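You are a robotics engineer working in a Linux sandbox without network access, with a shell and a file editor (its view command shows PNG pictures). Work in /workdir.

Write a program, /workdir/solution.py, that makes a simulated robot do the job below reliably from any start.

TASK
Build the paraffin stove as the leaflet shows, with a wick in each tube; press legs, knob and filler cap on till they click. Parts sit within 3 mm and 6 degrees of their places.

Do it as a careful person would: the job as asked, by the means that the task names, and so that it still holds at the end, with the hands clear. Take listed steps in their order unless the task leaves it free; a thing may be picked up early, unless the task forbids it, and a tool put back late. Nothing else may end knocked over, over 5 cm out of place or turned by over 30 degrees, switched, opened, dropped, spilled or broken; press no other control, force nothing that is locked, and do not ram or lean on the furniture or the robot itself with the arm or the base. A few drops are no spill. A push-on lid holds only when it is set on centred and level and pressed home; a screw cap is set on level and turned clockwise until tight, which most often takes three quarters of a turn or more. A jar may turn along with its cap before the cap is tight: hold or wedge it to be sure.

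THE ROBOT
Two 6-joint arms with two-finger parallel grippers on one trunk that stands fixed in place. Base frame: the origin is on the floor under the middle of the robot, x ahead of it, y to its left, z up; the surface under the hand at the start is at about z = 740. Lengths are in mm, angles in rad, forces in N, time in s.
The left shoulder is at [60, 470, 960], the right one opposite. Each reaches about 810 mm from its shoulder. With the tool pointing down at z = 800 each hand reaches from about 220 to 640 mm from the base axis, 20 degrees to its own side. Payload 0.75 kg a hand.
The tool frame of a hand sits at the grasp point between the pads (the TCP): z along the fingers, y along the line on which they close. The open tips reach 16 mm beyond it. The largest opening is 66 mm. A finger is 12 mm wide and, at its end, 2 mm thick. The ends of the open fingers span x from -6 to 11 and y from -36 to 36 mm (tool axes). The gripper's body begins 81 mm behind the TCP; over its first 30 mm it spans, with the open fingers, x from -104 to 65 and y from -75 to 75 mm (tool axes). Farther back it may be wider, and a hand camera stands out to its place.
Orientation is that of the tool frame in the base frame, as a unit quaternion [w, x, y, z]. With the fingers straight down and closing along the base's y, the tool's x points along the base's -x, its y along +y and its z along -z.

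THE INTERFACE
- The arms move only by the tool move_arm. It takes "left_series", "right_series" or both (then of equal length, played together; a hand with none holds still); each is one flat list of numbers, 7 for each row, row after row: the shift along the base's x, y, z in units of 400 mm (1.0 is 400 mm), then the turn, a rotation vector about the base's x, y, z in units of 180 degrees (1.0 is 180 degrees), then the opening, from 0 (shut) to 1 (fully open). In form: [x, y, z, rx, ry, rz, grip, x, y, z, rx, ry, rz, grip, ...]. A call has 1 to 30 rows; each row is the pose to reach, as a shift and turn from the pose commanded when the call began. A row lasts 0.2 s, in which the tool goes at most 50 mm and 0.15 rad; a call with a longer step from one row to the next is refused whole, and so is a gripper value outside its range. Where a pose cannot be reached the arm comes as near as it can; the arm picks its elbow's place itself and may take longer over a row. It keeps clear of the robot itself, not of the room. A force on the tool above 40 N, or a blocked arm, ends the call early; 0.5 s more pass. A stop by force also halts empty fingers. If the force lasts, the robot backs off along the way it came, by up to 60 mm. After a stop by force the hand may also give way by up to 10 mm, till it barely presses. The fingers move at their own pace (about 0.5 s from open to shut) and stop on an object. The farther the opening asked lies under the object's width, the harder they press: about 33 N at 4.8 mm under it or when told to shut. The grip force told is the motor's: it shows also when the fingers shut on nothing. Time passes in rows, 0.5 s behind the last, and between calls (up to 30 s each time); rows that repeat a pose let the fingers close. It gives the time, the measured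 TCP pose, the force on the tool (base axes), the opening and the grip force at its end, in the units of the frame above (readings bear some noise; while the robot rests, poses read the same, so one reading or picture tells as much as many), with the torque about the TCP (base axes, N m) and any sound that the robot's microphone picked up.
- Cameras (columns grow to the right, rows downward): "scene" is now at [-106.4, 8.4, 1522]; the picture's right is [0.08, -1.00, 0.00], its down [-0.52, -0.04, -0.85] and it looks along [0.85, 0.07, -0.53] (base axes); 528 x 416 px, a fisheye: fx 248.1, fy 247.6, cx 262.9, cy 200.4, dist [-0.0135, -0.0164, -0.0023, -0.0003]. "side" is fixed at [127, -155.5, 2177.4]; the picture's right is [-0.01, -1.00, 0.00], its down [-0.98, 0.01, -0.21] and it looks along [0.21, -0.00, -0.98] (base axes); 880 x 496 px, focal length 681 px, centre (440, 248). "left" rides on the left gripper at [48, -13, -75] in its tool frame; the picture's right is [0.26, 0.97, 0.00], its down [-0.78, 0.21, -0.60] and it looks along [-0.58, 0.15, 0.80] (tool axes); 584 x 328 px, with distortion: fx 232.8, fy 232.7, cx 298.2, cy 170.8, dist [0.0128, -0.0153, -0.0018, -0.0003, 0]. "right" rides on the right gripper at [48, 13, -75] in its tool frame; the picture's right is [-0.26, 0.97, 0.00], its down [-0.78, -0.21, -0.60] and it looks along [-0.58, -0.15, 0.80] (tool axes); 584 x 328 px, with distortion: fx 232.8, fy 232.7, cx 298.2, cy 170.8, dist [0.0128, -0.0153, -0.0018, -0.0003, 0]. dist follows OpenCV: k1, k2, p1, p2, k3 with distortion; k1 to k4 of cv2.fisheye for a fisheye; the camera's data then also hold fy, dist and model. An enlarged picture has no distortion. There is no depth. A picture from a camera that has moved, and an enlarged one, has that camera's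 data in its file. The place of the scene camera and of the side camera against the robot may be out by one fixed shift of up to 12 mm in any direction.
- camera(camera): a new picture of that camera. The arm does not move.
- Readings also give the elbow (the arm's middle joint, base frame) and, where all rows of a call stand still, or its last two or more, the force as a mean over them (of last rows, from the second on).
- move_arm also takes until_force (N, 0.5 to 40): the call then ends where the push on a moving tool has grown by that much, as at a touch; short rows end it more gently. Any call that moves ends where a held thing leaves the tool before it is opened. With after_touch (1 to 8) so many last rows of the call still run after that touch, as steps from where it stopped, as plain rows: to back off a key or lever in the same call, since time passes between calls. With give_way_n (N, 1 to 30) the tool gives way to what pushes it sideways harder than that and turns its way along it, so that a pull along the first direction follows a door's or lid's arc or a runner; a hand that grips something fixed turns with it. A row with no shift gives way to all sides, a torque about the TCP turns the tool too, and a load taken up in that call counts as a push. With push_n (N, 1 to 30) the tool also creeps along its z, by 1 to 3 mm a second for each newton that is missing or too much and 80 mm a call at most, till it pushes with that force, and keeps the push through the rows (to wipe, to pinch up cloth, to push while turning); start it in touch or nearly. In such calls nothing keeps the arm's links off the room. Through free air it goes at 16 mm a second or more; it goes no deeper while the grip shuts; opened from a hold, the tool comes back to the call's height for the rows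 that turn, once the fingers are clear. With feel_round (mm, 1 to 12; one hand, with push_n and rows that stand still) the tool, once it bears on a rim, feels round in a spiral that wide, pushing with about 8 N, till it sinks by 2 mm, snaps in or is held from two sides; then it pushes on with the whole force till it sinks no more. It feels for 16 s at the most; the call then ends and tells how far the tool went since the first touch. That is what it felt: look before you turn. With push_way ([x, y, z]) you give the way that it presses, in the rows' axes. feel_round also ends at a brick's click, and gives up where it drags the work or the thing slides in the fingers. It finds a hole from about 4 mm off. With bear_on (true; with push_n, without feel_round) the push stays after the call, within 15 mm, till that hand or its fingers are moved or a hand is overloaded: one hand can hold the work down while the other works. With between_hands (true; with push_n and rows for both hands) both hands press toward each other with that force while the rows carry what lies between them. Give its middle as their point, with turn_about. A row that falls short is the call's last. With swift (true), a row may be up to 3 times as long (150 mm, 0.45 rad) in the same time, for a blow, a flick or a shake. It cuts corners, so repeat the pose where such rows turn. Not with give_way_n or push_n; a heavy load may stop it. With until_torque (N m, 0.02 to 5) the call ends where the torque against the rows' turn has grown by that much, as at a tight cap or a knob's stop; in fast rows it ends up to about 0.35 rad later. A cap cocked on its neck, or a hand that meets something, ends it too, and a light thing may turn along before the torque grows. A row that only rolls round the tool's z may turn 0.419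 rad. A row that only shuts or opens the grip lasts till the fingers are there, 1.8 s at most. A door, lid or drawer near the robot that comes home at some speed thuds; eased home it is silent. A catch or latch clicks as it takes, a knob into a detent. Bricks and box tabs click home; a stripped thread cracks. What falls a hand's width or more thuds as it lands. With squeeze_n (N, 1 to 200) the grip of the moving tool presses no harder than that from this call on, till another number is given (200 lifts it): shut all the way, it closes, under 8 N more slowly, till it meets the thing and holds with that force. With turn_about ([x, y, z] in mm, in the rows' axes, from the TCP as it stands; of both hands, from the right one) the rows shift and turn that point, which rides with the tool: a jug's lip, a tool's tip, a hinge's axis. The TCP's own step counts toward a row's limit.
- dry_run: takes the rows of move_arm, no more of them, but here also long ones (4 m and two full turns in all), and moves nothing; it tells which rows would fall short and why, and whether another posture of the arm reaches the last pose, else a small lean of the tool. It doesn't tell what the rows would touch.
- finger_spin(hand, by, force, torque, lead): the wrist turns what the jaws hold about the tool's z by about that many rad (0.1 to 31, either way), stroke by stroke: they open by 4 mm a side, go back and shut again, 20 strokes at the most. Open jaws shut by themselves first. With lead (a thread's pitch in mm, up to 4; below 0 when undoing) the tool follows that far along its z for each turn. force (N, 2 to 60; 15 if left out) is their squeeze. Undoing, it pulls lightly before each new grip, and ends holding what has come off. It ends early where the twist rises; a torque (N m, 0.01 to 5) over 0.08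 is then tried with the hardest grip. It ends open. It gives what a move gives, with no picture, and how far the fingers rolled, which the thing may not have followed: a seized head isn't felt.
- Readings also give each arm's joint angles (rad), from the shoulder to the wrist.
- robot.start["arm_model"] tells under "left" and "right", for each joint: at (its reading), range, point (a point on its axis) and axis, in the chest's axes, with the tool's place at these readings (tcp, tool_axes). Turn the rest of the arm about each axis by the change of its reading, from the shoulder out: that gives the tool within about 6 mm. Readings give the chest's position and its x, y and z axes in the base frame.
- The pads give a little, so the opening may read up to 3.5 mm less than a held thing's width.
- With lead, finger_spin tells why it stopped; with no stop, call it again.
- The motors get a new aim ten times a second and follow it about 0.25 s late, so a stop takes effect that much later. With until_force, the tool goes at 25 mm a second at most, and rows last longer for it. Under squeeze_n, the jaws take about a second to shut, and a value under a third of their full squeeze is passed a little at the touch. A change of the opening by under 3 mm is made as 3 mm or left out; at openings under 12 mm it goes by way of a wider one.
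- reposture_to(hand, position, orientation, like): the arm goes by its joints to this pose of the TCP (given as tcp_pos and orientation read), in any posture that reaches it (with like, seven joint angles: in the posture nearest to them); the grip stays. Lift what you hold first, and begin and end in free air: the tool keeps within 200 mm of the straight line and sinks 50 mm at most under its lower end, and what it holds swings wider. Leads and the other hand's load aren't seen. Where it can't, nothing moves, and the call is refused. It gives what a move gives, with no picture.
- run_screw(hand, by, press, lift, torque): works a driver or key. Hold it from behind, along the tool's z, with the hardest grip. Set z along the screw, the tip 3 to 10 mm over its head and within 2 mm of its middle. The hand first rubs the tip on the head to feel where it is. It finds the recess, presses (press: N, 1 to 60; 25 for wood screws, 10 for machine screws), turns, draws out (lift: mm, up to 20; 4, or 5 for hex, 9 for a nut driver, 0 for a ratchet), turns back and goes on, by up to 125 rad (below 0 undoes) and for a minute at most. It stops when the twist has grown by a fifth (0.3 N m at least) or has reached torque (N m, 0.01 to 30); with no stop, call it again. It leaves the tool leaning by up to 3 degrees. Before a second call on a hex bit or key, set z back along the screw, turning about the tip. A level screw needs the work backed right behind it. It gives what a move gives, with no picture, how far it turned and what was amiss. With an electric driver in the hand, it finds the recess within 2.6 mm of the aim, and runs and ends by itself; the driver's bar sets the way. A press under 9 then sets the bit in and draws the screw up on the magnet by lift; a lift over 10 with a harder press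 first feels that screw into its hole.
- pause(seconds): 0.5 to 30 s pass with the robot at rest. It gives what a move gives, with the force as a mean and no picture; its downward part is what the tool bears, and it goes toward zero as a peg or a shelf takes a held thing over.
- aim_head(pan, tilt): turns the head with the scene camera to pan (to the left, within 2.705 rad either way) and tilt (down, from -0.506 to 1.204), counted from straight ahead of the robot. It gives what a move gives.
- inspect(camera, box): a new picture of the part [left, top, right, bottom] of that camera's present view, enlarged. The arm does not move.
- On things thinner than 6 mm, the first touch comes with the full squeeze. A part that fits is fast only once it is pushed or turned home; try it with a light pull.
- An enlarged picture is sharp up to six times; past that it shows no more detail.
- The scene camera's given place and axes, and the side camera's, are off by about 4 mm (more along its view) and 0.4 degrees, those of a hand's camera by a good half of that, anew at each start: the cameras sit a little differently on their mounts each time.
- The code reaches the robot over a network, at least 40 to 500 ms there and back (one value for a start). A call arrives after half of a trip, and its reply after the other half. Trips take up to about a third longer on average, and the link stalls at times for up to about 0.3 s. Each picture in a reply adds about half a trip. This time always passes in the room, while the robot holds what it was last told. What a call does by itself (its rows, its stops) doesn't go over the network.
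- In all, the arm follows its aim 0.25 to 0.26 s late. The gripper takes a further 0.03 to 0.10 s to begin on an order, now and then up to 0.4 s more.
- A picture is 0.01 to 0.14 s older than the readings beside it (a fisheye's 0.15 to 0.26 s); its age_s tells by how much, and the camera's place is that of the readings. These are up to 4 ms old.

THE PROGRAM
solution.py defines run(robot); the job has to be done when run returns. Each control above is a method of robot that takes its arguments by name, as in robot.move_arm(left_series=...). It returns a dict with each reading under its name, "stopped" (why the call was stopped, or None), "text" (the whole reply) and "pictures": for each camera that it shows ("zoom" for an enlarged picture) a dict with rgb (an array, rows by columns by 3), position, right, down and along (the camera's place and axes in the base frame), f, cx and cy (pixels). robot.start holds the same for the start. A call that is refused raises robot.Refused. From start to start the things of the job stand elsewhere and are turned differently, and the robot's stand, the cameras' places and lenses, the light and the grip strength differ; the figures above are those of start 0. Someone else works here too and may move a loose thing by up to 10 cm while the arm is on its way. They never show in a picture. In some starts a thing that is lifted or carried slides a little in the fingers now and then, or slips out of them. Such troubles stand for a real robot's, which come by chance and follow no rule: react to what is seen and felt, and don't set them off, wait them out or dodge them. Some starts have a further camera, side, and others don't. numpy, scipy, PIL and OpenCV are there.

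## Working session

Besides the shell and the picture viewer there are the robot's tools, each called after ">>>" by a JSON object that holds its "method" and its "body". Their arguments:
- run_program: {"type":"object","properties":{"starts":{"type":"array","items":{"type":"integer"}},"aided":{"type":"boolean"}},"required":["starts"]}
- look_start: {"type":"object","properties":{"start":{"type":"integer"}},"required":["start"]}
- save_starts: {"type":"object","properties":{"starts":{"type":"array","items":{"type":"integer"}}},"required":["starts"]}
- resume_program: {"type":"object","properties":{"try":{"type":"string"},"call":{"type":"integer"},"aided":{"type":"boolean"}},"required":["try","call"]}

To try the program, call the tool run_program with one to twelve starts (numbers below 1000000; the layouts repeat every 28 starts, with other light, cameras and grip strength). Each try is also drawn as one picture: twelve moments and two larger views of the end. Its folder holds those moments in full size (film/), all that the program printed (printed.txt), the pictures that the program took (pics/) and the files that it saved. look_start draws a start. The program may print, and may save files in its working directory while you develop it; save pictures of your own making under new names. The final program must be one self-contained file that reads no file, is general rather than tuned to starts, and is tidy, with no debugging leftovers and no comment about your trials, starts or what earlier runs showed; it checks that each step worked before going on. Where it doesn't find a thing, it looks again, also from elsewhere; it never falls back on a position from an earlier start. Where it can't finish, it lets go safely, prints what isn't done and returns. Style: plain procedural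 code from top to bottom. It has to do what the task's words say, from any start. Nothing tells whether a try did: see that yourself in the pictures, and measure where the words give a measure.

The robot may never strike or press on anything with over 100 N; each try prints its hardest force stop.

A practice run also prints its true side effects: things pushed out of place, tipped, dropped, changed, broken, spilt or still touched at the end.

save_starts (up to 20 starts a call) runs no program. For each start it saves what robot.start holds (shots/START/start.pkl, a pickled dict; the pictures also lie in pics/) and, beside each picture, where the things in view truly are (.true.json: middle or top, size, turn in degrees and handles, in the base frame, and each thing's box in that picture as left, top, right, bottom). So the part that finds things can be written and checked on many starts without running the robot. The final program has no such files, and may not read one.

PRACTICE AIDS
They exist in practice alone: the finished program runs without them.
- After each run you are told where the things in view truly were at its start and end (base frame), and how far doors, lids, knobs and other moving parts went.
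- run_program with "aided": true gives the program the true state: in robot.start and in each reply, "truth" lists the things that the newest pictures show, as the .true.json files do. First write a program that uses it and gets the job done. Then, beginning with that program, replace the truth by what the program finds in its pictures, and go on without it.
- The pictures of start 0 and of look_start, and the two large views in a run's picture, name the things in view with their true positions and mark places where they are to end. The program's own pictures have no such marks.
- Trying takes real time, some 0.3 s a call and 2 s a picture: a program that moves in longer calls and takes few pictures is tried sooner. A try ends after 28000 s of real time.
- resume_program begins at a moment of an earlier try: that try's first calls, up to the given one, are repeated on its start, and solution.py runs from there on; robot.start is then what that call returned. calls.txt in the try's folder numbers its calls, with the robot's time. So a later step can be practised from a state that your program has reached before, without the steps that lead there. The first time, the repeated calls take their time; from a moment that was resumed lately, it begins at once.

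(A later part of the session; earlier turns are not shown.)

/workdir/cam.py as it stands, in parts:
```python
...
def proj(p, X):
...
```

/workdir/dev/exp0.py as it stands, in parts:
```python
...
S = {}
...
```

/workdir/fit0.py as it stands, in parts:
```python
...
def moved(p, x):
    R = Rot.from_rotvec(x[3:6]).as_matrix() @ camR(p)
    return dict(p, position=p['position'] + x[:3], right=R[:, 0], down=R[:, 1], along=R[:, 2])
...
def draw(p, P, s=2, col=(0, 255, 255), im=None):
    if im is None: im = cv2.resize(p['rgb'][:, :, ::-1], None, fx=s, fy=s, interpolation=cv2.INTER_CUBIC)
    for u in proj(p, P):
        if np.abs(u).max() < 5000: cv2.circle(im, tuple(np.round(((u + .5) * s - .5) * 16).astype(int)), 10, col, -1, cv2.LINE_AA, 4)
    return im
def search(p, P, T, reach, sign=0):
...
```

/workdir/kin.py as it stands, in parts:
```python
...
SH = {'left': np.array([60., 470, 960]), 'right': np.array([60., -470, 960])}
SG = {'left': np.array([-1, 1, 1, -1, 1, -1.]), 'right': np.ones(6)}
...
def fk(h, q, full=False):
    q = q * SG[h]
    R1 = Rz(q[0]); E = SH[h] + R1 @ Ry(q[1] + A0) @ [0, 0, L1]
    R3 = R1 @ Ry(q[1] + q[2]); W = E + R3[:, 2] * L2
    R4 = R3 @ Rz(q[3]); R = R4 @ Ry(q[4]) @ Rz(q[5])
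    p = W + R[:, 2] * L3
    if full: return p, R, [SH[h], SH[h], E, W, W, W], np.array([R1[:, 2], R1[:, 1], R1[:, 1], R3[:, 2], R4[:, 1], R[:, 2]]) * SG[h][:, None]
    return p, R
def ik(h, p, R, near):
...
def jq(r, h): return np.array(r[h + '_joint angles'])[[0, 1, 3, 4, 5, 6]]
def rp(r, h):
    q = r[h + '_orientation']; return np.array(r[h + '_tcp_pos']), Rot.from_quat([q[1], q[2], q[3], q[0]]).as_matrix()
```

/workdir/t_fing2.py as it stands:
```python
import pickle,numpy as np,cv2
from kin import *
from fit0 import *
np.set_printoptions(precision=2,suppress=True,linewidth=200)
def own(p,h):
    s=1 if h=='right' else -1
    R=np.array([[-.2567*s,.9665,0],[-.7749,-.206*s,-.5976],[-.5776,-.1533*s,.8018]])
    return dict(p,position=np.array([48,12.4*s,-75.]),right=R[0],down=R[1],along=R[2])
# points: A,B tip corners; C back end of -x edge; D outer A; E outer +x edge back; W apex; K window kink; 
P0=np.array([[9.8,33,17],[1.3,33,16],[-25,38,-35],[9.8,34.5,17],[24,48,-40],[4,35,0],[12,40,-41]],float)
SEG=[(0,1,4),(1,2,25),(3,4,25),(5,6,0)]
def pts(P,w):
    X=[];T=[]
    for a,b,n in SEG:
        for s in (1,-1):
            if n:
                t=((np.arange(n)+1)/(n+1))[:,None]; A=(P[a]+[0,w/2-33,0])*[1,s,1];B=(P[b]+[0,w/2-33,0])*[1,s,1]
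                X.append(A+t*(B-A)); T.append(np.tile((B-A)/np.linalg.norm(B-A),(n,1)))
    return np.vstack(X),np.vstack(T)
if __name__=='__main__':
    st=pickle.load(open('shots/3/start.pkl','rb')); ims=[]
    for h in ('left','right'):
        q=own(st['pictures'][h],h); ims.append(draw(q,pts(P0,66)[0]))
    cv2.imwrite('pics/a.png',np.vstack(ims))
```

View /workdir/pics/a.png

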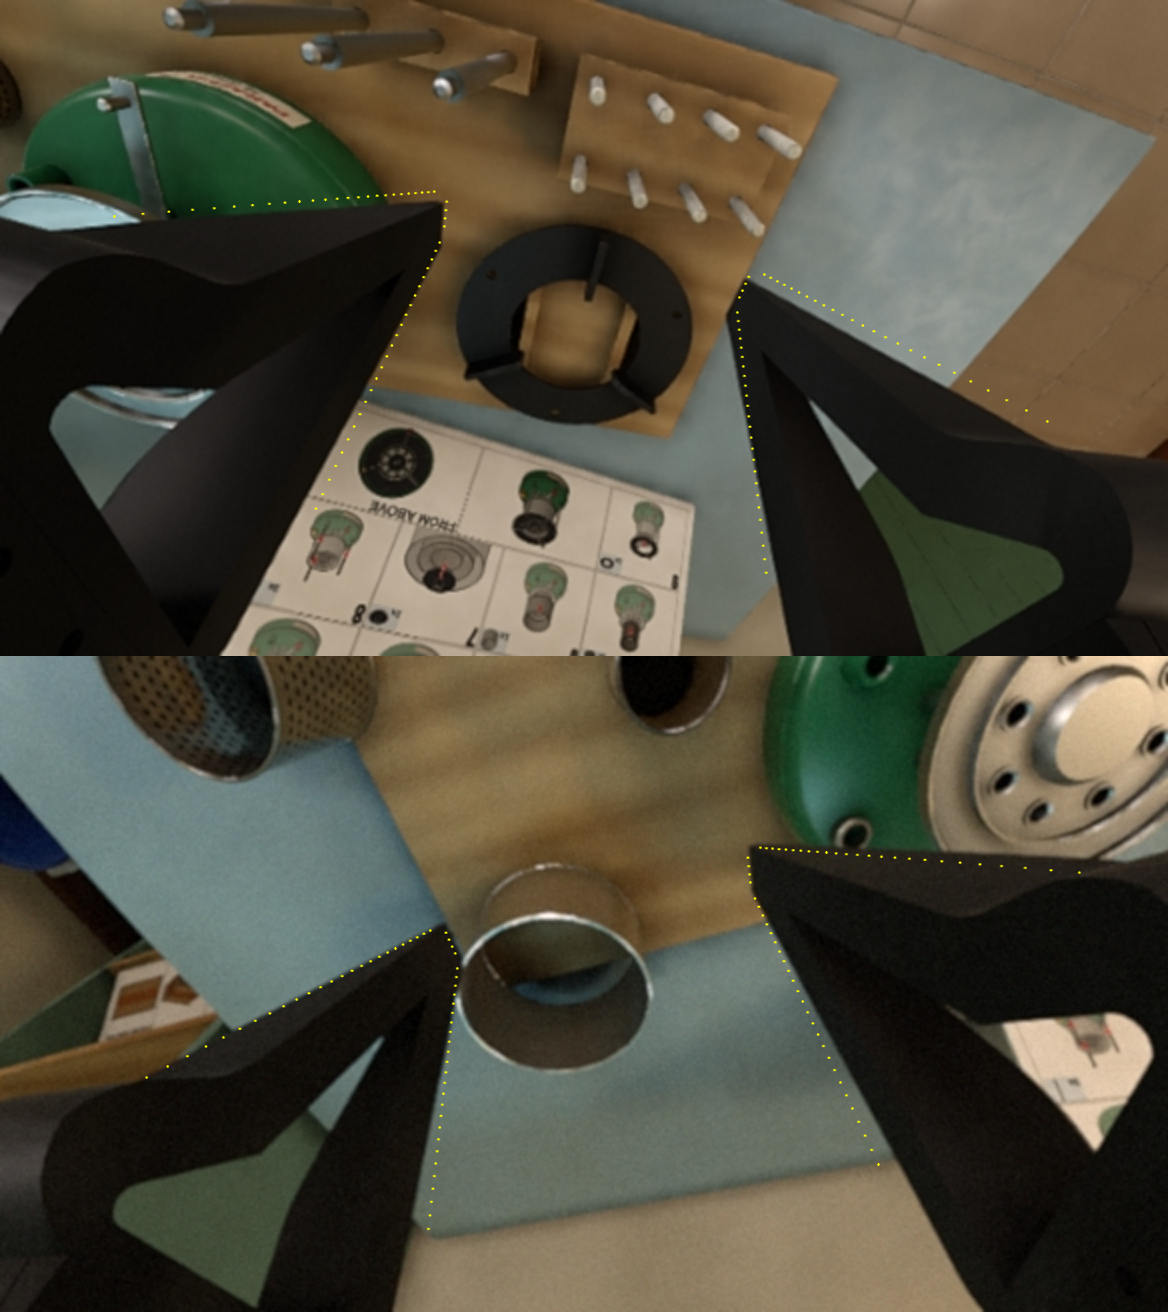

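```bash
cd /workdir; cat > t_fing3.py <<'E'
from t_fing2 import *
from scipy.sparse import lil_matrix
P=P0.copy(); P[2]=[-25,42,-35]
V=[]
for s in range(28):
    st=pickle.load(open(f'shots/{s}/start.pkl','rb'))
    for h in ('left','right'): V.append(dict(p=own(st['pictures'][h],h),w=st[h+'_grip_width'],k=len(V)))
for n in ('own0','own1','own2'):
    p,_,r=pickle.load(open(f'runs/009_start11/{n}.pkl','rb')); print(r['right_grip_width'])
X=np.zeros((56,6))
def res1(v,P,x):
    q=moved(v['p'],x); return np.r_[((proj(q,pts(P,v['w'])[0])-v['u'])*v['n']).sum(1)*v['s'],x/np.array([1.5]*3+[.003]*3)*.3]
free=[(0,0),(0,2),(1,0),(2,0),(2,1),(3,0),(3,1),(4,0),(4,1)]
def setP(y):
    Q=P.copy()
    for (i,j),v in zip(free,y): Q[i,j]=v
    Q[3,2]=Q[0,2]; return Q
for reach in (12,8,4,2,1.5,1.5):
    for v in V:
        q=moved(v['p'],X[v['k']]); A,T=pts(P,v['w']); u,n,s=search(q,A,T,reach); v['p']['g']=q['g']; v.update(u=u,n=n,s=np.clip(s/1.5,0,1))
    y0=np.r_[[P[i,j] for i,j in free],X.ravel()]; m=len(res1(V[0],P,X[0])); S=lil_matrix((m*56,len(y0))); S[:,:len(free)]=1
    for k in range(56): S[k*m:(k+1)*m,len(free)+6*k:len(free)+6*k+6]=1
    r=least_squares(lambda y:np.concatenate([res1(v,setP(y[:len(free)]),y[len(free)+6*k:][:6]) for k,v in enumerate(V)]),y0,jac_sparsity=S,loss='soft_l1',f_scale=.4,x_scale='jac',max_nfev=12)
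    P=setP(r.x[:len(free)]); X=r.x[len(free):].reshape(56,6)
    print(reach,np.median(np.abs(r.fun)),P[:5].ravel(),X[:,:3].mean(0),X[:,:3].std(0),np.degrees(X[:,3:].std(0)))
print(X[22:24,:3],np.degrees(X[22:24,3:]))
cv2.imwrite('pics/a.png',np.vstack([draw(moved(V[k]['p'],X[k]),pts(P,66)[0]) for k in (6,23)]))
E
python3 t_fing3.py
```

```text
8.0
8.0
8.0
12 1.0151153237358135 [  9.91  33.    16.63   0.69  33.    16.   -25.4   41.69 -35.     9.65  34.27  16.63  24.    48.36 -40.  ] [0.25 0.08 0.18] [0.43 0.41 1.08] [0.28 0.27 0.17]
8 0.2904972766137491 [ -8.48  33.    16.31  -0.22  33.    16.   -21.35  39.57 -35.     9.5   35.44  16.31  23.11  51.8  -40.  ] [0.33 0.15 0.27] [1.07 1.   2.55] [0.24 0.24 0.3 ]
4 0.10344208697666246 [-196.38   33.     27.86   -1.14   33.     16.    -18.88   37.78  -35.      7.89   31.26   27.86   23.05   55.58  -40.  ] [0.23 0.05 4.39] [1.23 1.34 2.66] [0.29 0.17 0.41]
2 0.09244887177419267 [-2353.77    33.     138.46    -0.72    33.      16.     -18.71    37.91   -35.     -18.15   -10.94   138.46    21.18    56.85   -40.  ] [-0.06  0.04  0.01] [1.33 1.29 2.67] [0.24 0.17 0.4 ]
1.5 0.06898440880761299 [-2353.77    33.     139.08    -0.72    33.      16.     -18.95    38.03   -35.     -17.62   -12.68   139.08    20.77    57.57   -40.  ] [-0.03  0.03  0.  ] [1.34 1.29 2.75] [0.2  0.17 0.34]
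1.5 0.0700779295640534 [-2353.77    33.     143.73    -0.78    33.      16.     -19.28    38.17   -35.     -18.22   -15.55   143.73    20.31    58.91   -40.  ] [-0.06  0.06  0.03] [1.34 1.3  2.77] [0.18 0.17 0.33]
[[ 1.98 -0.78 -3.83]
 [-0.4   2.71  1.33]] [[ 0.03  0.07 -0.13]
 [ 0.02 -0.09  0.04]]
```

```bash
cd /workdir; sed -i 's/^free=.*/free=[(0,2),(1,0),(1,2),(2,0),(2,1),(3,0),(3,1),(4,0),(4,1)]/; s/Q\[3,2\]=Q\[0,2\]; return Q/return Q/; s/^P=P0.copy(); P\[2\]=.*/P=P0.copy(); P[2]=[-19,38,-35]; P[4]=[23,55,-40]; P[1,0]=0/; s/for reach in (12,8,4,2,1.5,1.5)/for reach in (12,8,4,4,2,1.5,1.5,1.5)/' t_fing3.py; python3 t_fing3.py
```

```text
8.0
8.0
8.0
12 0.5792580741972465 [  9.8   33.    17.34  -0.13  33.    16.73 -18.84  38.04 -35.     9.69  34.37  17.    22.82  54.62 -40.  ] [0.32 0.06 0.73] [0.49 0.75 1.23] [0.4  0.32 0.21]
8 0.14869986773165236 [  9.8   33.    17.15  -0.08  33.    17.02 -18.3   37.89 -35.     9.59  35.16  17.    22.2   55.92 -40.  ] [0.45 0.18 0.76] [1.22 1.06 2.44] [0.26 0.25 0.2 ]
4 0.09825792247873458 [  9.8   33.    16.1   -0.82  33.    16.13 -19.36  38.18 -35.     8.19  36.68  17.    20.13  59.9  -40.  ] [-0.01  0.02  0.02] [1.39 1.33 2.48] [0.17 0.18 0.18]
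4 0.09613572192617625 [  9.8   33.    15.98  -0.84  33.    16.   -19.32  38.16 -35.     8.13  36.72  17.    20.12  59.7  -40.  ] [-0.01  0.03 -0.09] [1.4  1.35 2.49] [0.17 0.18 0.2 ]
2 0.09238318552141905 [  9.8   33.    15.96  -0.88  33.    15.99 -19.39  38.18 -35.     8.09  36.74  17.    20.07  59.67 -40.  ] [-0.05  0.04 -0.1 ] [1.4  1.37 2.5 ] [0.17 0.17 0.24]
1.5 0.08923782363881058 [  9.8   33.    15.96  -0.88  33.    15.99 -19.39  38.18 -35.     8.07  36.78  17.    20.09  59.57 -40.  ] [-0.05  0.05 -0.11] [1.4  1.38 2.49] [0.18 0.17 0.25]
1.5 0.08947291568980248 [  9.8   33.    15.96  -0.88  33.    16.   -19.4   38.18 -35.     8.06  36.83  17.    20.07  59.64 -40.  ] [-0.05  0.04 -0.1 ] [1.39 1.38 2.49] [0.18 0.17 0.25]
1.5 0.0888699421369713 [  9.8   33.    15.97  -0.88  33.    16.   -19.41  38.19 -35.     8.06  36.84  17.    20.07  59.65 -40.  ] [-0.05  0.04 -0.1 ] [1.4  1.39 2.49] [0.18 0.17 0.25]
[[ 1.99 -0.65 -3.53]
 [-0.52  2.53  1.4 ]] [[ 0.04 -0.01 -0.05]
 [-0.02  0.02 -0.08]]
```

View /workdir/pics/a.png

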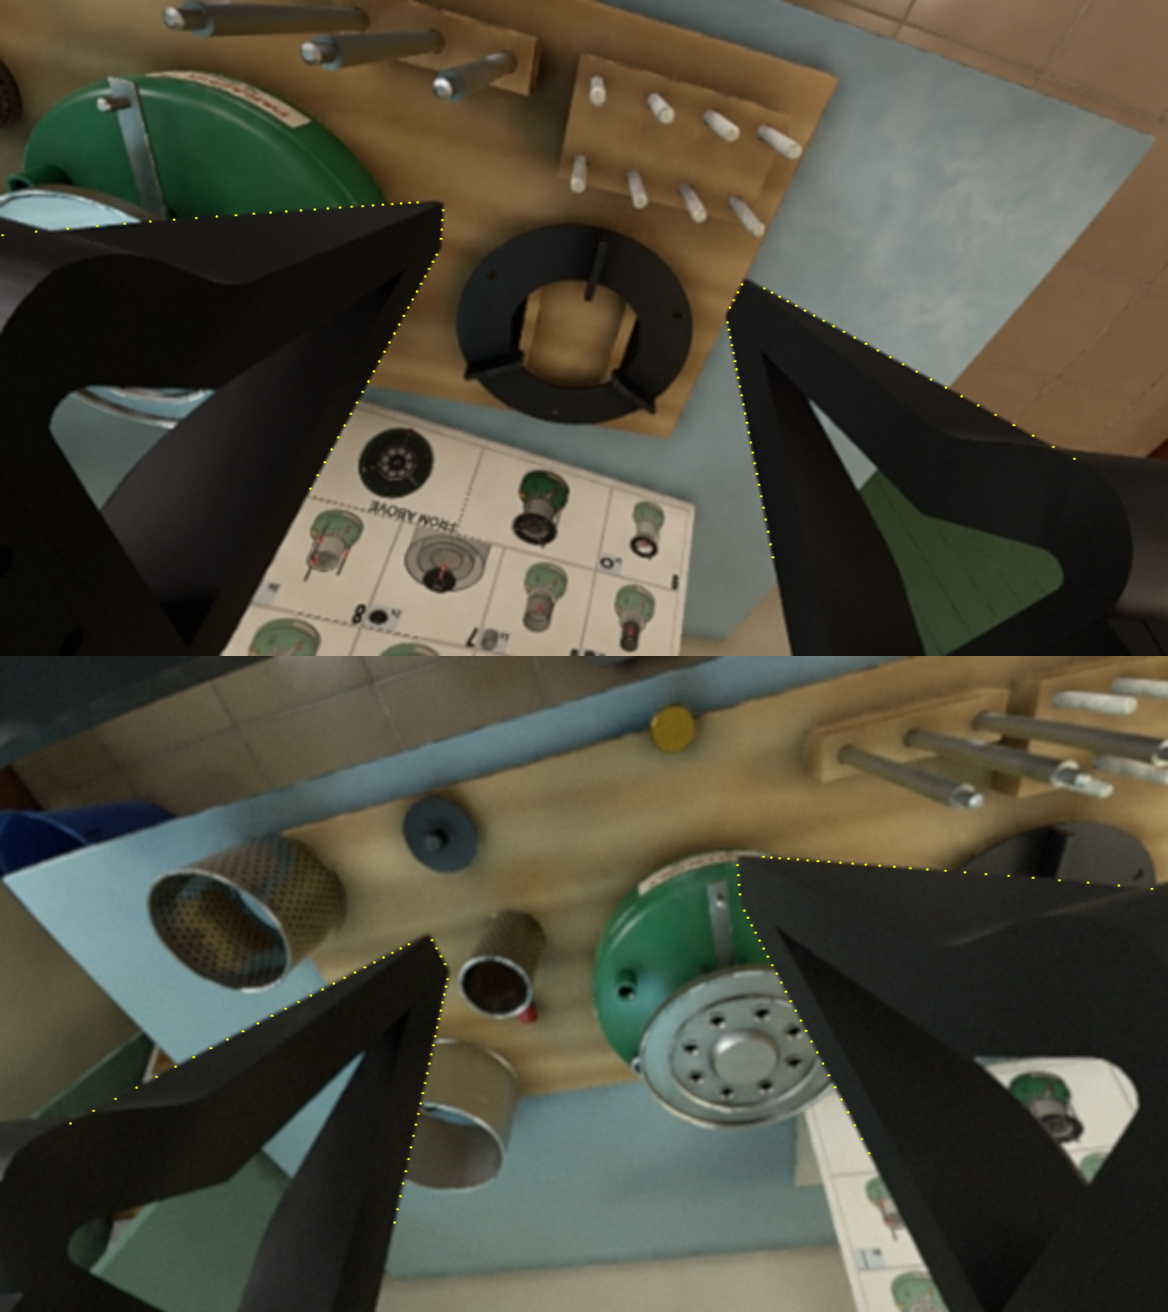

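```bash
cd /workdir; cat > t_read.py <<'E'
import pickle,numpy as np
from kin import *
np.set_printoptions(precision=2,suppress=True,linewidth=200)
for run in ('008_start11','009_start11','007_start0'):
    L=pickle.load(open(f'runs/{run}/log.pkl','rb'))
    E=[];prev={}
    for name,kw,r,pics,cmd in L:
        if 'left_tcp_pos' not in r: continue
        for h in ('left','right'):
            q=jq(r,h); p,R,P,A=fk(h,q,True); t,Rt=rp(r,h)
            E.append(np.r_[t-p,Rot.from_matrix(Rt@R.T).as_rotvec()*1e3,np.array(r[h+'_elbow'])-P[2],(ik(h,t,Rt,q)-q)*1e3])
        if name=='reposture_to' and run!='009_start11':
            h=kw['hand']; q=jq(r,h); qc=np.array(kw['like'])[[0,1,3,4,5,6]]
            if h in prev: print(h,(q*SG[h]).round(2),'dq',((q-prev[h])*SG[h]).round(2),'d',((qc-q)*SG[h]*1e3).round(0),round(r['time_s']-t0,1))
            prev[h]=q
        t0=r['time_s']
    E=np.array(E); print(run,E.mean(0),E.std(0))
print(pickle.load(open('shots/3/start.pkl','rb'))['arm_model']['right'])
E
python3 t_read.py
```

```text
right [ 0.9   0.39  1.41 -0.28  0.87  0.53] dq [ 1.38  0.91 -0.56 -0.43 -0.53  1.01] d [  1.  -6. -15.   2.  -8.  -0.] 3.3
right [ 0.65  0.31  1.39  0.27  1.04 -0.57] dq [-0.25 -0.08 -0.02  0.55  0.17 -1.1 ] d [ -4. -44. -11.  10.  -2.  -9.] 2.1
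right [ 1.23  0.25  1.58 -0.74  1.06  1.34] dq [ 0.57 -0.07  0.2  -1.01  0.02  1.91] d [  3. -40.   3.  -7.  -3.   5.] 2.8
right [ 0.89  0.08  1.55 -0.14  1.05  0.27] dq [-0.33 -0.17 -0.04  0.6  -0.02 -1.06] d [ -3. -35. -16.   0.  -2.  -1.] 2.0
right [ 0.55  0.04  1.99  0.85  0.54 -1.15] dq [-0.35 -0.04  0.44  0.99 -0.51 -1.43] d [ -5. -35.   5.  16.  -6.  -7.] 2.5
right [ 0.85  0.3   1.54 -0.15  0.74  0.26] dq [ 0.3   0.26 -0.45 -1.    0.2   1.42] d [  5.  -6. -13.  -6.  -1.  12.] 2.5
right [ 0.78  0.25  1.62  0.07  0.7  -0.12] dq [-0.07 -0.05  0.08  0.22 -0.04 -0.38] d [ -5. -43.   6.  13.  -7.  -9.] 1.6
right [ 0.58  0.42  0.96  0.29  1.48 -0.76] dq [-0.19  0.18 -0.65  0.22  0.78 -0.64] d [ -5.  -8. -15.   7.   2.  -4.] 2.2
right [ 0.77  0.57  0.89  0.05  1.39 -0.15] dq [ 0.19  0.15 -0.07 -0.24 -0.09  0.61] d [  3.  -3. -19.  -6.  -1.   4.] 1.9
right [ 0.88  0.32  1.41 -0.17  0.96  0.35] dq [ 0.11 -0.25  0.52 -0.22 -0.42  0.5 ] d [  3. -45.   9.  -2.  -9.   5.] 2.0
right [ 1.08  0.09  1.84 -0.7   0.7   1.06] dq [ 0.2  -0.22  0.44 -0.52 -0.26  0.71] d [  5. -38.   5. -12.  -2.   9.] 1.9
right [ 0.9   0.62  0.76 -0.16  1.54  0.56] dq [-0.17  0.52 -1.08  0.54  0.83 -0.5 ] d [ -4.  -8. -13.   3.   1.  -6.] 2.6
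right [ 0.88  0.62  0.94 -0.16  1.31  0.51] dq [-0.02  0.01  0.18 -0.   -0.23 -0.05] d [ -3. -36.  15.  -5. -17.  -4.] 1.6
right [ 0.92  0.24  1.41 -0.21  1.06  0.45] dq [ 0.04 -0.38  0.47 -0.05 -0.24 -0.06] d [  3. -41.   3.  -2.  -4.  -4.] 1.8
right [ 0.63  0.62  0.78  0.27  1.5  -0.8 ] dq [-0.29  0.37 -0.63  0.48  0.43 -1.25] d [ -4.  -8. -15.   7.   5.  -3.] 2.3
right [ 0.72  0.36  1.03  0.1   1.44 -0.27] dq [ 0.08 -0.25  0.24 -0.17 -0.06  0.53] d [  4. -49.  14.  -3. -11.   8.] 1.7
right [-0.48 -0.52  1.98  0.16  1.4  -0.49] dq [-1.2  -0.89  0.95  0.06 -0.04 -0.22] d [ -1. -20.   4.   0.  -7.   1.] 3.0
right [-0.48 -0.52  1.98  0.16  1.4   1.64] dq [-0.   -0.    0.    0.   -0.    2.12] d [  0. -18.   1.   0.  -4.   8.] 2.5
right [0.4  0.05 1.92 1.01 0.83 1.64] dq [ 0.88  0.58 -0.06  0.85 -0.57  0.  ] d [  5.  -2. -14.  10.  -4.   4.] 2.0
right [0.4  0.15 1.76 0.92 0.92 1.68] dq [ 0.    0.1  -0.15 -0.09  0.1   0.04] d [  1.  -2. -16.   2.   6.   1.] 1.5
right [0.44 0.25 1.4  0.65 1.2  1.93] dq [ 0.03  0.1  -0.36 -0.27  0.28  0.24] d [  4.  -3. -21.  -5.   7.   9.] 1.8
right [0.39 0.01 1.96 1.04 0.82 1.64] dq [-0.05 -0.24  0.56  0.38 -0.38 -0.29] d [ -2. -39.   9.  10. -10.  -3.] 2.1
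right [0.55 0.26 1.44 0.53 1.07 2.12] dq [ 0.16  0.25 -0.52 -0.5   0.25  0.48] d [  3.  -4. -18.  -2.   4.   5.] 2.0
right [0.46 0.03 1.79 0.75 0.88 1.98] dq [-0.09 -0.23  0.35  0.22 -0.19 -0.15] d [ -5. -39.  11.  14. -10.  -8.] 1.8
right [-0.48 -0.52  1.98  0.17  1.39  1.96] dq [-0.94 -0.56  0.19 -0.58  0.5  -0.02] d [ -1. -20.   3.  -6.   6.   8.] 2.4
right [-0.48 -0.52  1.98  0.16  1.4  -0.48] dq [ 0.   -0.    0.   -0.01  0.01 -2.44] d [ -3. -17.   1.   3.  -2.  -3.] 2.7
left [-0.73  0.54  1.07 -0.24  1.14  0.52] dq [-0.78  1.13 -0.95 -0.22 -0.26  0.47] d [ -3.  -7. -14.   0. -11.   1.] 2.3
left [-0.87  0.3   1.61  0.11  0.58 -0.17] dq [-0.14 -0.24  0.54  0.35 -0.55 -0.69] d [ -4. -47.   8.   6. -13. -10.] 1.9
left [-0.96  0.61  0.73  0.18  1.51 -0.52] dq [-0.09  0.31 -0.88  0.07  0.92 -0.35] d [ -1.  -5. -18.   4.   6.  -7.] 2.5
left [-0.69  0.15  1.86 -0.65  0.46  0.84] dq [ 0.28 -0.46  1.13 -0.83 -1.05  1.36] d [  3. -42.   5.  -4.  -8.   5.] 2.6
left [-0.98  0.53  1.12  0.32  1.09 -0.7 ] dq [-0.3   0.39 -0.74  0.96  0.63 -1.54] d [ -3.  -4. -16.   7.   5.  -2.] 2.6
left [-0.74  0.08  1.75 -0.25  0.67  0.39] dq [ 0.25 -0.46  0.64 -0.57 -0.42  1.09] d [  5. -41.   7. -13.  -8.   9.] 2.2
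left [-0.67  0.28  1.35 -0.3   1.03  0.6 ] dq [ 0.06  0.21 -0.4  -0.05  0.36  0.2 ] d [  1.  -2. -20.  -3.   6.   2.] 1.9
left [-0.43  0.25  1.63 -0.83  0.95  1.35] dq [ 0.25 -0.03  0.28 -0.52 -0.08  0.75] d [  3. -46.   3.  -9.  -4.  -0.] 1.9
left [-1.06  0.58  0.76  0.31  1.54 -0.83] dq [-0.64  0.33 -0.88  1.14  0.6  -2.17] d [ -3.  -4. -16.   8.   2.  -5.] 2.9
left [-0.84  0.24  1.73 -0.02  0.46  0.02] dq [ 0.22 -0.34  0.98 -0.33 -1.08  0.85] d [  1. -46.   7.   5. -14.  -2.] 2.5
left [-1.14  0.2   1.7   0.68  0.79 -1.08] dq [-0.3  -0.03 -0.03  0.7   0.33 -1.1 ] d [ -3. -42. -15.  11.   4. -11.] 2.2
left [-1.27  0.23  1.66  0.87  0.94 -1.41] dq [-0.13  0.03 -0.04  0.18  0.16 -0.34] d [ -4.  -2. -15.  12.   9. -11.] 1.6
left [-0.67  0.38  1.52 -0.59  0.69  0.9 ] dq [ 0.6   0.15 -0.15 -1.46 -0.26  2.31] d [  3.  -5. -11. -13.  -7.  14.] 3.0
left [-0.95  0.42  1.34  0.27  0.87 -0.5 ] dq [-0.28  0.04 -0.18  0.86  0.18 -1.4 ] d [ -3.  -5. -15.   3.   4.  -4.] 2.4
left [-0.68  0.47  1.08 -0.29  1.2   0.65] dq [ 0.26  0.05 -0.25 -0.56  0.33  1.16] d [  5.  -9. -10. -12.  -4.  12.] 2.2
left [-0.61  0.53  0.79 -0.32  1.52  0.79] dq [ 0.08  0.06 -0.3  -0.03  0.32  0.14] d [  4.  -2. -21.  -8.  11.   2.] 1.7
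left [ 0.06 -0.59  2.02 -0.02  1.39  0.07] dq [ 0.66 -1.12  1.23  0.3  -0.13 -0.73] d [  2. -23.   7.   3. -10.  -8.] 2.7
left [ 0.06 -0.6   2.02 -0.02  1.39  2.  ] dq [ 0.   -0.01  0.01  0.   -0.01  1.93] d [  0. -18.   0.   1.  -3.   1.] 2.4
left [-1.14  0.46  1.38  0.67  0.91  1.99] dq [-1.2   1.06 -0.64  0.69 -0.47 -0.01] d [ -0.  -2. -22.   0.  -2.   7.] 2.3
left [-1.14  0.37  1.3   0.5   1.07  2.25] dq [-0.   -0.09 -0.09 -0.18  0.16  0.25] d [  1. -47. -16.  -3.   8.   5.] 1.7
left [-1.07  0.24  1.41  0.36  0.97  2.52] dq [ 0.07 -0.13  0.12 -0.13 -0.1   0.27] d [  5. -45.   3.  -4.  -5.   7.] 1.5
left [-1.1   0.46  1.33  0.55  0.94  2.15] dq [-0.03  0.22 -0.08  0.18 -0.03 -0.36] d [ -3.  -2. -16.  13.  -4.  -7.] 1.6
left [-1.24  0.47  1.17  0.65  1.23  1.96] dq [-0.14  0.01 -0.16  0.11  0.29 -0.2 ] d [ -2. -36. -16.   7.   6.  -1.] 1.8
left [-1.3   0.4   1.52  0.96  0.98  1.63] dq [-0.05 -0.06  0.36  0.31 -0.25 -0.32] d [ -1. -49.   7.   8.  -9.  -3.] 1.8
left [ 0.06 -0.59  2.02 -0.02  1.38  1.64] dq [ 1.35 -0.99  0.49 -0.98  0.4   0.01] d [  2. -25.   7.  -3.   2. -10.] 2.8
left [ 0.06 -0.6   2.02 -0.02  1.38  0.07] dq [ 0.   -0.01  0.01 -0.    0.   -1.57] d [ -1. -20.   2.   1.  -1. -12.] 2.1
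008_start11 [-0.21  0.01 -0.12  0.   -0.44  0.54 -0.3   0.13 -0.09 -0.25 -1.44  2.06  0.27 -1.11  0.88] [0.25 0.31 0.38 1.17 1.4  1.39 0.33 0.42 0.33 1.06 0.99 1.28 1.4  1.49 1.68]
009_start11 [-0.33 -0.08 -0.14 -0.16 -0.43  0.21 -0.39 -0.05 -0.04  0.15 -1.62  2.31 -0.19 -1.2   0.86] [0.26 0.25 0.42 1.15 1.45 1.41 0.33 0.45 0.35 0.87 0.96 1.12 1.82 1.32 2.01]
007_start0 [-0.28 -0.14  0.07  0.38 -1.04 -0.01 -0.41 -0.17 -0.19  0.45 -1.72  1.86 -0.46 -1.15  1.12] [0.21 0.27 0.34 0.94 1.18 1.15 0.36 0.31 0.42 0.87 0.77 0.86 1.78 1.1  1.78]
{'at': [0.31521, 0.1789, 0.0, 1.41878, -0.00192, 1.55631, 0.31311], 'range': [[-3.05433, 3.05433], [-1.81514, 1.22173], [0.0, 0.0], [0.03491, 3.10669], [-3.05433, 3.05433], [-1.8326, 2.19911], [-3.05433, 3.05433]], 'point': [[60.0, -470.0, -48.1], [60.0, -470.0, 0.0], [60.0, -470.0, 0.0], [166.5, -435.3, 284.6], [356.5, -373.3, 279.3], [451.6, -342.4, 276.6], [450.4, -342.9, 171.8]], 'axis': [[0.0, 0.0, 1.0], [-0.3099, 0.9508, 0.0], [0.0, 0.0, 0.0], [-0.3099, 0.9508, 0.0], [0.9504, 0.3098, -0.0269], [-0.31, 0.9507, -0.002], [-0.0111, -0.0057, -0.9999]], 'slides': [False, False, False, False, False, False, False], 'tcp': [449.4, -343.5, 76.8], 'tool_axes': [[-0.9999, -0.0013, 0.0103], [-0.0013, 1.0, -0.0057], [-0.0103, -0.0057, -0.9999]]}
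```

```bash
cd /workdir; cat > t_read2.py <<'E'
import pickle,numpy as np
from kin import *
from scipy.optimize import least_squares
np.set_printoptions(precision=3,suppress=True,linewidth=200)
rows=[]
for run in ('008_start11','009_start11'):
    L=pickle.load(open(f'runs/{run}/log.pkl','rb'))
    for name,kw,r,pics,cmd in L:
        if 'left_tcp_pos' in r: last=r
        if name=='camera' and kw['camera'] in ('left','right'):
            h=kw['camera']; p=pics[h]; rows.append((h,p['position'],np.array([p['right'],p['down'],p['along']]).T,np.array(last[h+'_tcp_pos']),np.array(last[h+'_elbow']),jq(last,h),rp(last,h)[1]))
for h in ('left','right'):
    R=[r for r in rows if r[0]==h]
    off=np.array([Rc.T@(t-c) for _,c,Rc,t,e,q,Rt in R]); print(h,len(R),'tcp in cam',off.mean(0),off.std(0))
    M=Rot.from_matrix([Rt.T@Rc for _,c,Rc,t,e,q,Rt in R]); m=M.mean(); print(np.round(m.as_matrix(),5).tolist(),(M*m.inv()).as_rotvec().std(0)*1e3, -m.as_matrix()@off.mean(0), m.as_euler('ZYZ',True), m.as_rotvec())
    d=np.array([np.linalg.norm(e-SH[h]) for _,c,Rc,t,e,q,Rt in R]); print('L1',d.mean(),d.std())
    f=lambda x:[np.linalg.norm(t-x[0]*(Rc@m.as_matrix().T)[:,2]-e)-x[1] for _,c,Rc,t,e,q,Rt in R]
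    s=least_squares(f,[200,300.]); print(s.x,s.fun.std())
L=pickle.load(open('runs/009_start11/log.pkl','rb'))
for name,kw,r,pics,cmd in L[:60]:
    if 'left_tcp_pos' in r: print(r['time_s'],r['left_tcp_pos'],r['left_orientation'],r['left_joint angles'],r['left_elbow'])
E
python3 t_read2.py | head -24; cat runs/007_start0/printed.txt | head -60
```

```text
left 25 tcp in cam [ 0.074 -5.541 89.818] [0.288 0.682 0.359]
[[0.25538, -0.7756, -0.57726], [0.96684, 0.20481, 0.15255], [-9e-05, -0.59708, 0.80218]] [1.984 2.685 1.702] [ 47.532 -12.638 -75.359] [165.197  36.661 -89.992] [-0.544 -0.419  1.265]
L1 305.8376553919023 0.32518361583865396
[199.666 300.1  ] 0.32430513947308826
right 29 tcp in cam [-0.142 -4.685 89.894] [0.377 0.599 0.528]
[[-0.25616, -0.77557, -0.57695], [0.96663, -0.2054, -0.15307], [0.00021, -0.59691, 0.80231]] [2.633 1.982 2.29 ] [ 48.195  12.934 -74.919] [-165.142   36.649  -90.02 ] [-0.448 -0.583  1.759]
L1 305.78571233114945 0.3198000352663801
[199.32  300.055] 0.3502390007150514
1.7 [302.5, 478.9, 1095.6] [0.161, -0.001, 0.987, 0.0] [-0.049, -0.59, 0.0, 2.019, 0.016, 1.391, -0.051] [-57.9, 463.9, 1242.0]
4.4 [301.9, 479.4, 1094.8] [0.162, -0.001, 0.987, 0.0] [-0.052, -0.593, 0.0, 2.023, 0.016, 1.389, -0.051] [-57.9, 463.9, 1242.0]
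6.8 [301.7, 479.5, 1094.5] [0.162, -0.001, 0.987, 0.0] [-0.052, -0.593, 0.0, 2.025, 0.017, 1.389, -0.051] [-57.9, 463.9, 1242.0]
8.1 [301.6, 479.5, 1094.4] [0.162, -0.001, 0.987, 0.0] [-0.052, -0.595, 0.0, 2.025, 0.017, 1.388, -0.051] [-58.9, 463.9, 1241.9]
11.5 [301.4, 479.5, 1094.3] [0.162, -0.001, 0.987, 0.0] [-0.052, -0.595, 0.0, 2.026, 0.017, 1.388, -0.051] [-58.9, 463.9, 1241.9]
13.9 [301.3, 479.4, 1094.1] [0.162, -0.002, 0.987, 0.0] [-0.052, -0.597, 0.0, 2.026, 0.017, 1.388, -0.051] [-58.9, 463.9, 1241.9]
17.4 [301.2, 479.4, 1094.1] [0.162, -0.002, 0.987, 0.0] [-0.052, -0.597, 0.0, 2.028, 0.017, 1.388, -0.051] [-58.9, 463.9, 1241.9]
18.7 [301.1, 479.4, 1094.1] [0.162, -0.002, 0.987, 0.0] [-0.052, -0.597, 0.0, 2.028, 0.017, 1.386, -0.051] [-58.9, 463.9, 1241.9]
22.8 [301.0, 479.4, 1094.2] [0.162, -0.002, 0.987, 0.0] [-0.052, -0.599, 0.0, 2.028, 0.017, 1.386, -0.051] [-60.0, 464.0, 1241.1]
26.2 [301.0, 479.4, 1094.4] [0.163, -0.002, 0.987, 0.0] [-0.052, -0.599, 0.0, 2.028, 0.017, 1.386, -0.051] [-60.0, 464.0, 1241.1]
28.7 [300.9, 479.5, 1094.5] [0.163, -0.002, 0.987, 0.0] [-0.054, -0.6, 0.0, 2.028, 0.017, 1.386, -0.052] [-60.0, 464.0, 1241.1]
30.1 [300.9, 479.5, 1094.5] [0.163, -0.002, 0.987, 0.0] [-0.054, -0.6, 0.0, 2.028, 0.017, 1.386, -0.052] [-60.0, 464.0, 1241.1]
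33.3 [300.7, 479.5, 1094.9] [0.164, -0.002, 0.986, 0.0] [-0.054, -0.6, 0.0, 2.028, 0.017, 1.386, -0.052] [-60.0, 464.0, 1241.1]
35.8 [300.7, 479.4, 1095.0] [0.164, -0.002, 0.986, 0.0] [-0.054, -0.6, 0.0, 2.028, 0.017, 1.386, -0.052] [-60.0, 464.0, 1241.1]
38.9 [300.6, 479.5, 1095.1] [0.164, -0.002, 0.986, 0.0] [-0.054, -0.602, 0.0, 2.028, 0.017, 1.386, -0.052] [-61.1, 464.0, 1241.0]
40.4 [300.6, 479.5, 1095.1] [0.165, -0.002, 0.986, 0.0] [-0.054, -0.602, 0.0, 2.028, 0.017, 1.386, -0.052] [-61.1, 464.0, 1241.0]
 p [ 401.2 -250.5 1046.1] err [ 1.2 -0.5 -3.9] rot [-0.2   0.93 -0.28] F [7.3, 4.2, 3.8] w 65.9 
 p [ 455.4 -189.9  974.6] err [-4.6 -3.9 -2.4] rot [-0.03  0.84  0.12] F [-8.6, -6.9, -1.4] w 65.9 
0 1 p [ 456.9 -188.4  973.9] err [-5.1 -2.4 -3.1] rot [-0.    0.85  0.01] F [-9.9, -6.3, -1.1] w 65.9 
0 1 p [ 459.3 -187.7  974.7] err [-4.7 -1.7 -2.3] rot [0.15 0.63 0.16] F [-9.9, -6.3, -2.9] w 65.9 
0 1 p [ 462.5 -187.8  975.3] err [-3.5 -1.8 -1.7] rot [0.21 0.54 0.05] F [-9.8, -6.4, -3.2] w 65.9 
0 1 p [ 463.5 -187.1  974.5] err [-4.5 -1.1 -2.5] rot [0.21 0.54 0.05] F [-11.5, -6.3, -3.1] w 65.9 
0 1 p [ 466.3 -187.2  974.2] err [-3.7 -1.2 -2.8] rot [0.18 0.53 0.16] F [-11.0, -6.1, -3.0] w 65.9 
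0 1 p [ 468.9 -187.5  974.6] err [-3.1 -1.5 -2.4] rot [0.22 0.42 0.15] F [-11.6, -6.7, -4.1] w 65.9 
0 1 p [ 470.2 -187.3  975. ] err [-3.8 -1.3 -2. ] rot [0.25 0.43 0.04] F [-10.9, -6.7, -3.1] w 65.9 
0 1 p [ 472.5 -187.2  974.7] err [-3.5 -1.2 -2.3] rot [0.35 0.46 0.07] F [-10.8, -5.5, -3.0] w 65.9 
0 -1 p [ 472.6 -187.2  974.8] err [-1.4 -1.2 -2.2] rot [0.35 0.46 0.07] F [-3.0, -2.1, -0.4] w 65.9 
0 -1 p [ 472.6 -187.3  974.7] err [ 0.6 -1.3 -2.3] rot [0.35 0.46 0.07] F [4.7, 2.0, 2.6] w 65.9 
0 -1 p [ 471.2 -186.4  973.5] err [ 1.2 -0.4 -3.5] rot [0.21 0.54 0.05] F [6.6, 4.1, 2.6] w 65.9 
0 -1 p [ 469.2 -186.6  971.5] err [ 1.2 -0.6 -5.5] rot [-0.03  0.84  0.12] F [7.3, 4.3, 2.3] w 65.9 
0 -1 p [ 467.5 -187.1  968.7] err [ 1.5 -1.1 -8.3] rot [-0.24  1.15  0.09] F [9.3, 5.5, 2.5] w 65.9 
0 -1 p [ 465.  -186.7  966.5] err [  1.   -0.7 -10.5] rot [-0.34  1.47  0.11] F [10.3, 6.6, 2.4] w 65.9 
0 -1 p [ 462.6 -186.8  964. ] err [  0.6  -0.8 -13. ] rot [-0.49  1.57  0.06] F [12.5, 7.5, 1.5] w 65.9 
0 -1 p [ 461.3 -186.9  964.5] err [  1.3  -0.9 -12.5] rot [-0.6   1.54  0.03] F [12.9, 7.3, 1.6] w 65.9 
1 1 p [ 460.1 -185.4  964.6] err [  0.1  -1.4 -12.4] rot [-0.6   1.54  0.03] F [8.3, 6.7, 0.1] w 65.9 
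1 1 p [ 458.7 -183.7  964.6] err [ -1.3  -1.7 -12.4] rot [-0.6   1.54  0.03] F [3.8, 2.2, -1.8] w 65.9 
1 1 p [ 458.1 -182.6  965. ] err [ -1.9  -2.6 -12. ] rot [-0.56  1.43  0.02] F [1.4, -1.6, -1.5] w 65.9 
1 1 p [ 457.4 -181.5  965.3] err [ -2.6  -3.5 -11.7] rot [-0.49  1.57  0.06] F [-3.3, -4.4, -4.0] w 65.9 
1 1 p [ 457.9 -179.1  967.8] err [-2.1 -3.1 -9.2] rot [-0.22  1.16 -0.02] F [-5.2, -4.4, -3.0] w 65.9 
1 1 p [ 457.5 -177.5  968.8] err [-2.5 -3.5 -8.2] rot [-0.2   1.02  0.11] F [-7.0, -6.9, -3.2] w 65.9 
1 1 p [ 457.5 -174.9  970.9] err [-2.5 -2.9 -6.1] rot [-0.03  0.84  0.12] F [-7.1, -6.1, -4.2] w 65.9 
1 1 p [ 457.5 -172.7  973. ] err [-2.5 -2.7 -4. ] rot [0.15 0.63 0.16] F [-10.1, -7.9, -3.2] w 65.9 
1 -1 p [ 457.6 -172.4  973.2] err [-2.4 -0.4 -3.8] rot [0.15 0.63 0.16] F [-5.8, -3.6, -2.1] w 65.9 
1 -1 p [ 458.5 -173.4  973.1] err [-1.5  0.6 -3.9] rot [0.15 0.63 0.16] F [-3.1, 0.4, 0.5] w 65.9 
1 -1 p [ 459.6 -175.   973.1] err [-0.4  1.  -3.9] rot [0.15 0.63 0.16] F [3.3, 3.8, 2.0] w 65.9 
1 -1 p [ 459.7 -176.4  972.1] err [-0.3  1.6 -4.9] rot [0.07 0.61 0.03] F [6.3, 5.5, 2.3] w 65.9 
1 -1 p [ 459.4 -178.9  969.4] err [-0.6  1.1 -7.6] rot [-0.17  1.03  0.  ] F [8.3, 6.3, 1.9] w 65.9 
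1 -1 p [ 459.5 -180.9  968. ] err [-0.5  1.1 -9. ] rot [-0.24  1.15  0.09] F [8.7, 6.1, 2.0] w 65.9 
1 -1 p [ 459.2 -182.6  966.6] err [ -0.8   1.4 -10.4] rot [-0.44  1.32  0.18] F [10.4, 7.6, 1.7] w 65.9 
1 -1 p [ 459.3 -184.9  964.6] err [ -0.7   1.1 -12.4] rot [-0.51  1.53  0.2 ] F [11.2, 8.8, 1.3] w 65.9 
2 1 p [ 459.6 -185.6  964.6] err [ -0.4   0.4 -14.4] rot [-0.51  1.53  0.2 ] F [4.7, 3.8, -4.3] w 65.9 
2 1 p [ 459.5 -185.9  965.5] err [ -0.5   0.1 -15.5] rot [-0.51  1.53  0.2 ] F [5.1, 4.3, -4.7] w 65.9 
2 1 p [ 458.4 -186.7  965.4] err [ -1.6  -0.7 -17.6] rot [-0.73  1.84  0.16] F [0.5, 1.7, -6.5] w 65.9 
2 1 p [ 458.1 -187.1  966.6] err [ -1.9  -1.1 -18.4] rot [-0.76  1.95  0.17] F [-1.2, 0.2, -8.7] w 65.9 
2 1 p [ 458.1 -186.9  968.8] err [ -1.9  -0.9 -18.2] rot [-0.76  1.95  0.17] F [-0.1, -0.4, -7.4] w 65.9 
2 1 p [ 458.  -187.5  970. ] err [ -2.   -1.5 -19. ] rot [-0.87  1.94  0.11] F [-0.4, 0.3, -7.4] w 65.9 
2 1 p [ 457.9 -187.3  972.4] err [ -2.1  -1.3 -18.6] rot [-0.84  1.95  0.01] F [-0.7, -0.9, -8.4] w 65.9 
2 1 p [ 458.3 -187.   974.4] err [ -1.7  -1.  -18.6] rot [-0.84  1.95  0.01] F [-0.8, -1.2, -7.8] w 65.9 
2 -1 p [ 458.4 -186.9  974.9] err [ -1.6  -0.9 -16.1] rot [-0.83  1.81  0.14] F [3.3, 3.4, -3.3] w 65.9 
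2 -1 p [ 459.2 -186.3  975.9] err [ -0.8  -0.3 -13.1] rot [-0.63  1.64  0.04] F [6.9, 4.0, 0.1] w 65.9 
2 -1 p [ 459.7 -185.8  976.3] err [ -0.3   0.2 -10.7] rot [-0.45  1.44  0.08] F [8.7, 5.8, 1.8] w 65.9 
2 -1 p [ 459.9 -185.6  975.9] err [-0.1  0.4 -9.1] rot [-0.38  1.22  0.07] F [9.1, 7.0, 3.7] w 65.9 
2 -1 p [ 460.3 -185.6  975.3] err [ 0.3  0.4 -7.7] rot [-0.17  1.03  0.  ] F [8.5, 5.6, 3.3] w 65.9 
2 -1 p [ 460.5 -185.5  974.9] err [ 0.5  0.5 -6.1] rot [-0.14  0.92 -0.  ] F [7.6, 5.2, 3.4] w 65.9 
2 -1 p [ 460.1 -185.8  973.5] err [ 0.1  0.2 -5.5] rot [-0.    0.85  0.01] F [6.2, 5.7, 3.4] w 65.9 
2 -1 p [ 460.2 -185.7  973. ] err [ 0.2  0.3 -4. ] rot [0.03 0.74 0.01] F [6.1, 4.8, 3.8] w 65.9 
pause p [ 459.9 -186.1  972.4] err [-0.1 -0.1 -4.6] rot [-0.    0.85  0.01] F [5.0, 3.3, 2.8] w 65.9 
 p [ 459.9 -186.   931.1] err [-0.1  0.   4.1] rot [0.57 0.15 0.1 ] F [2.2, 1.8, 5.4] w 65.9 
 p [ 459.8 -186.2  944.8] err [ -0.2  -0.2 -12.2] rot [-0.87  1.43  0.4 ] F [10.5, 6.1, -3.2] w 65.9 
 p [ 362.  -232.1  922.2] err [ 2.  -1.1 -4.8] rot [-0.57  0.82  0.46] F [8.4, 5.6, -4.5] w 65.9 
 p [ 301.6 -205.1  901.8] err [ 1.6 -5.1  1.8] rot [-0.34 -5.04  1.6 ] F [-6.3, -9.6, -1.4] w 65.9 
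 p [ 273.8 -192.3  817.4] err [ 3.8 -2.3  7.4] rot [-0.11 -5.04  1.6 ] F [1.4, 2.7, 3.9] w 65.9 
done
```

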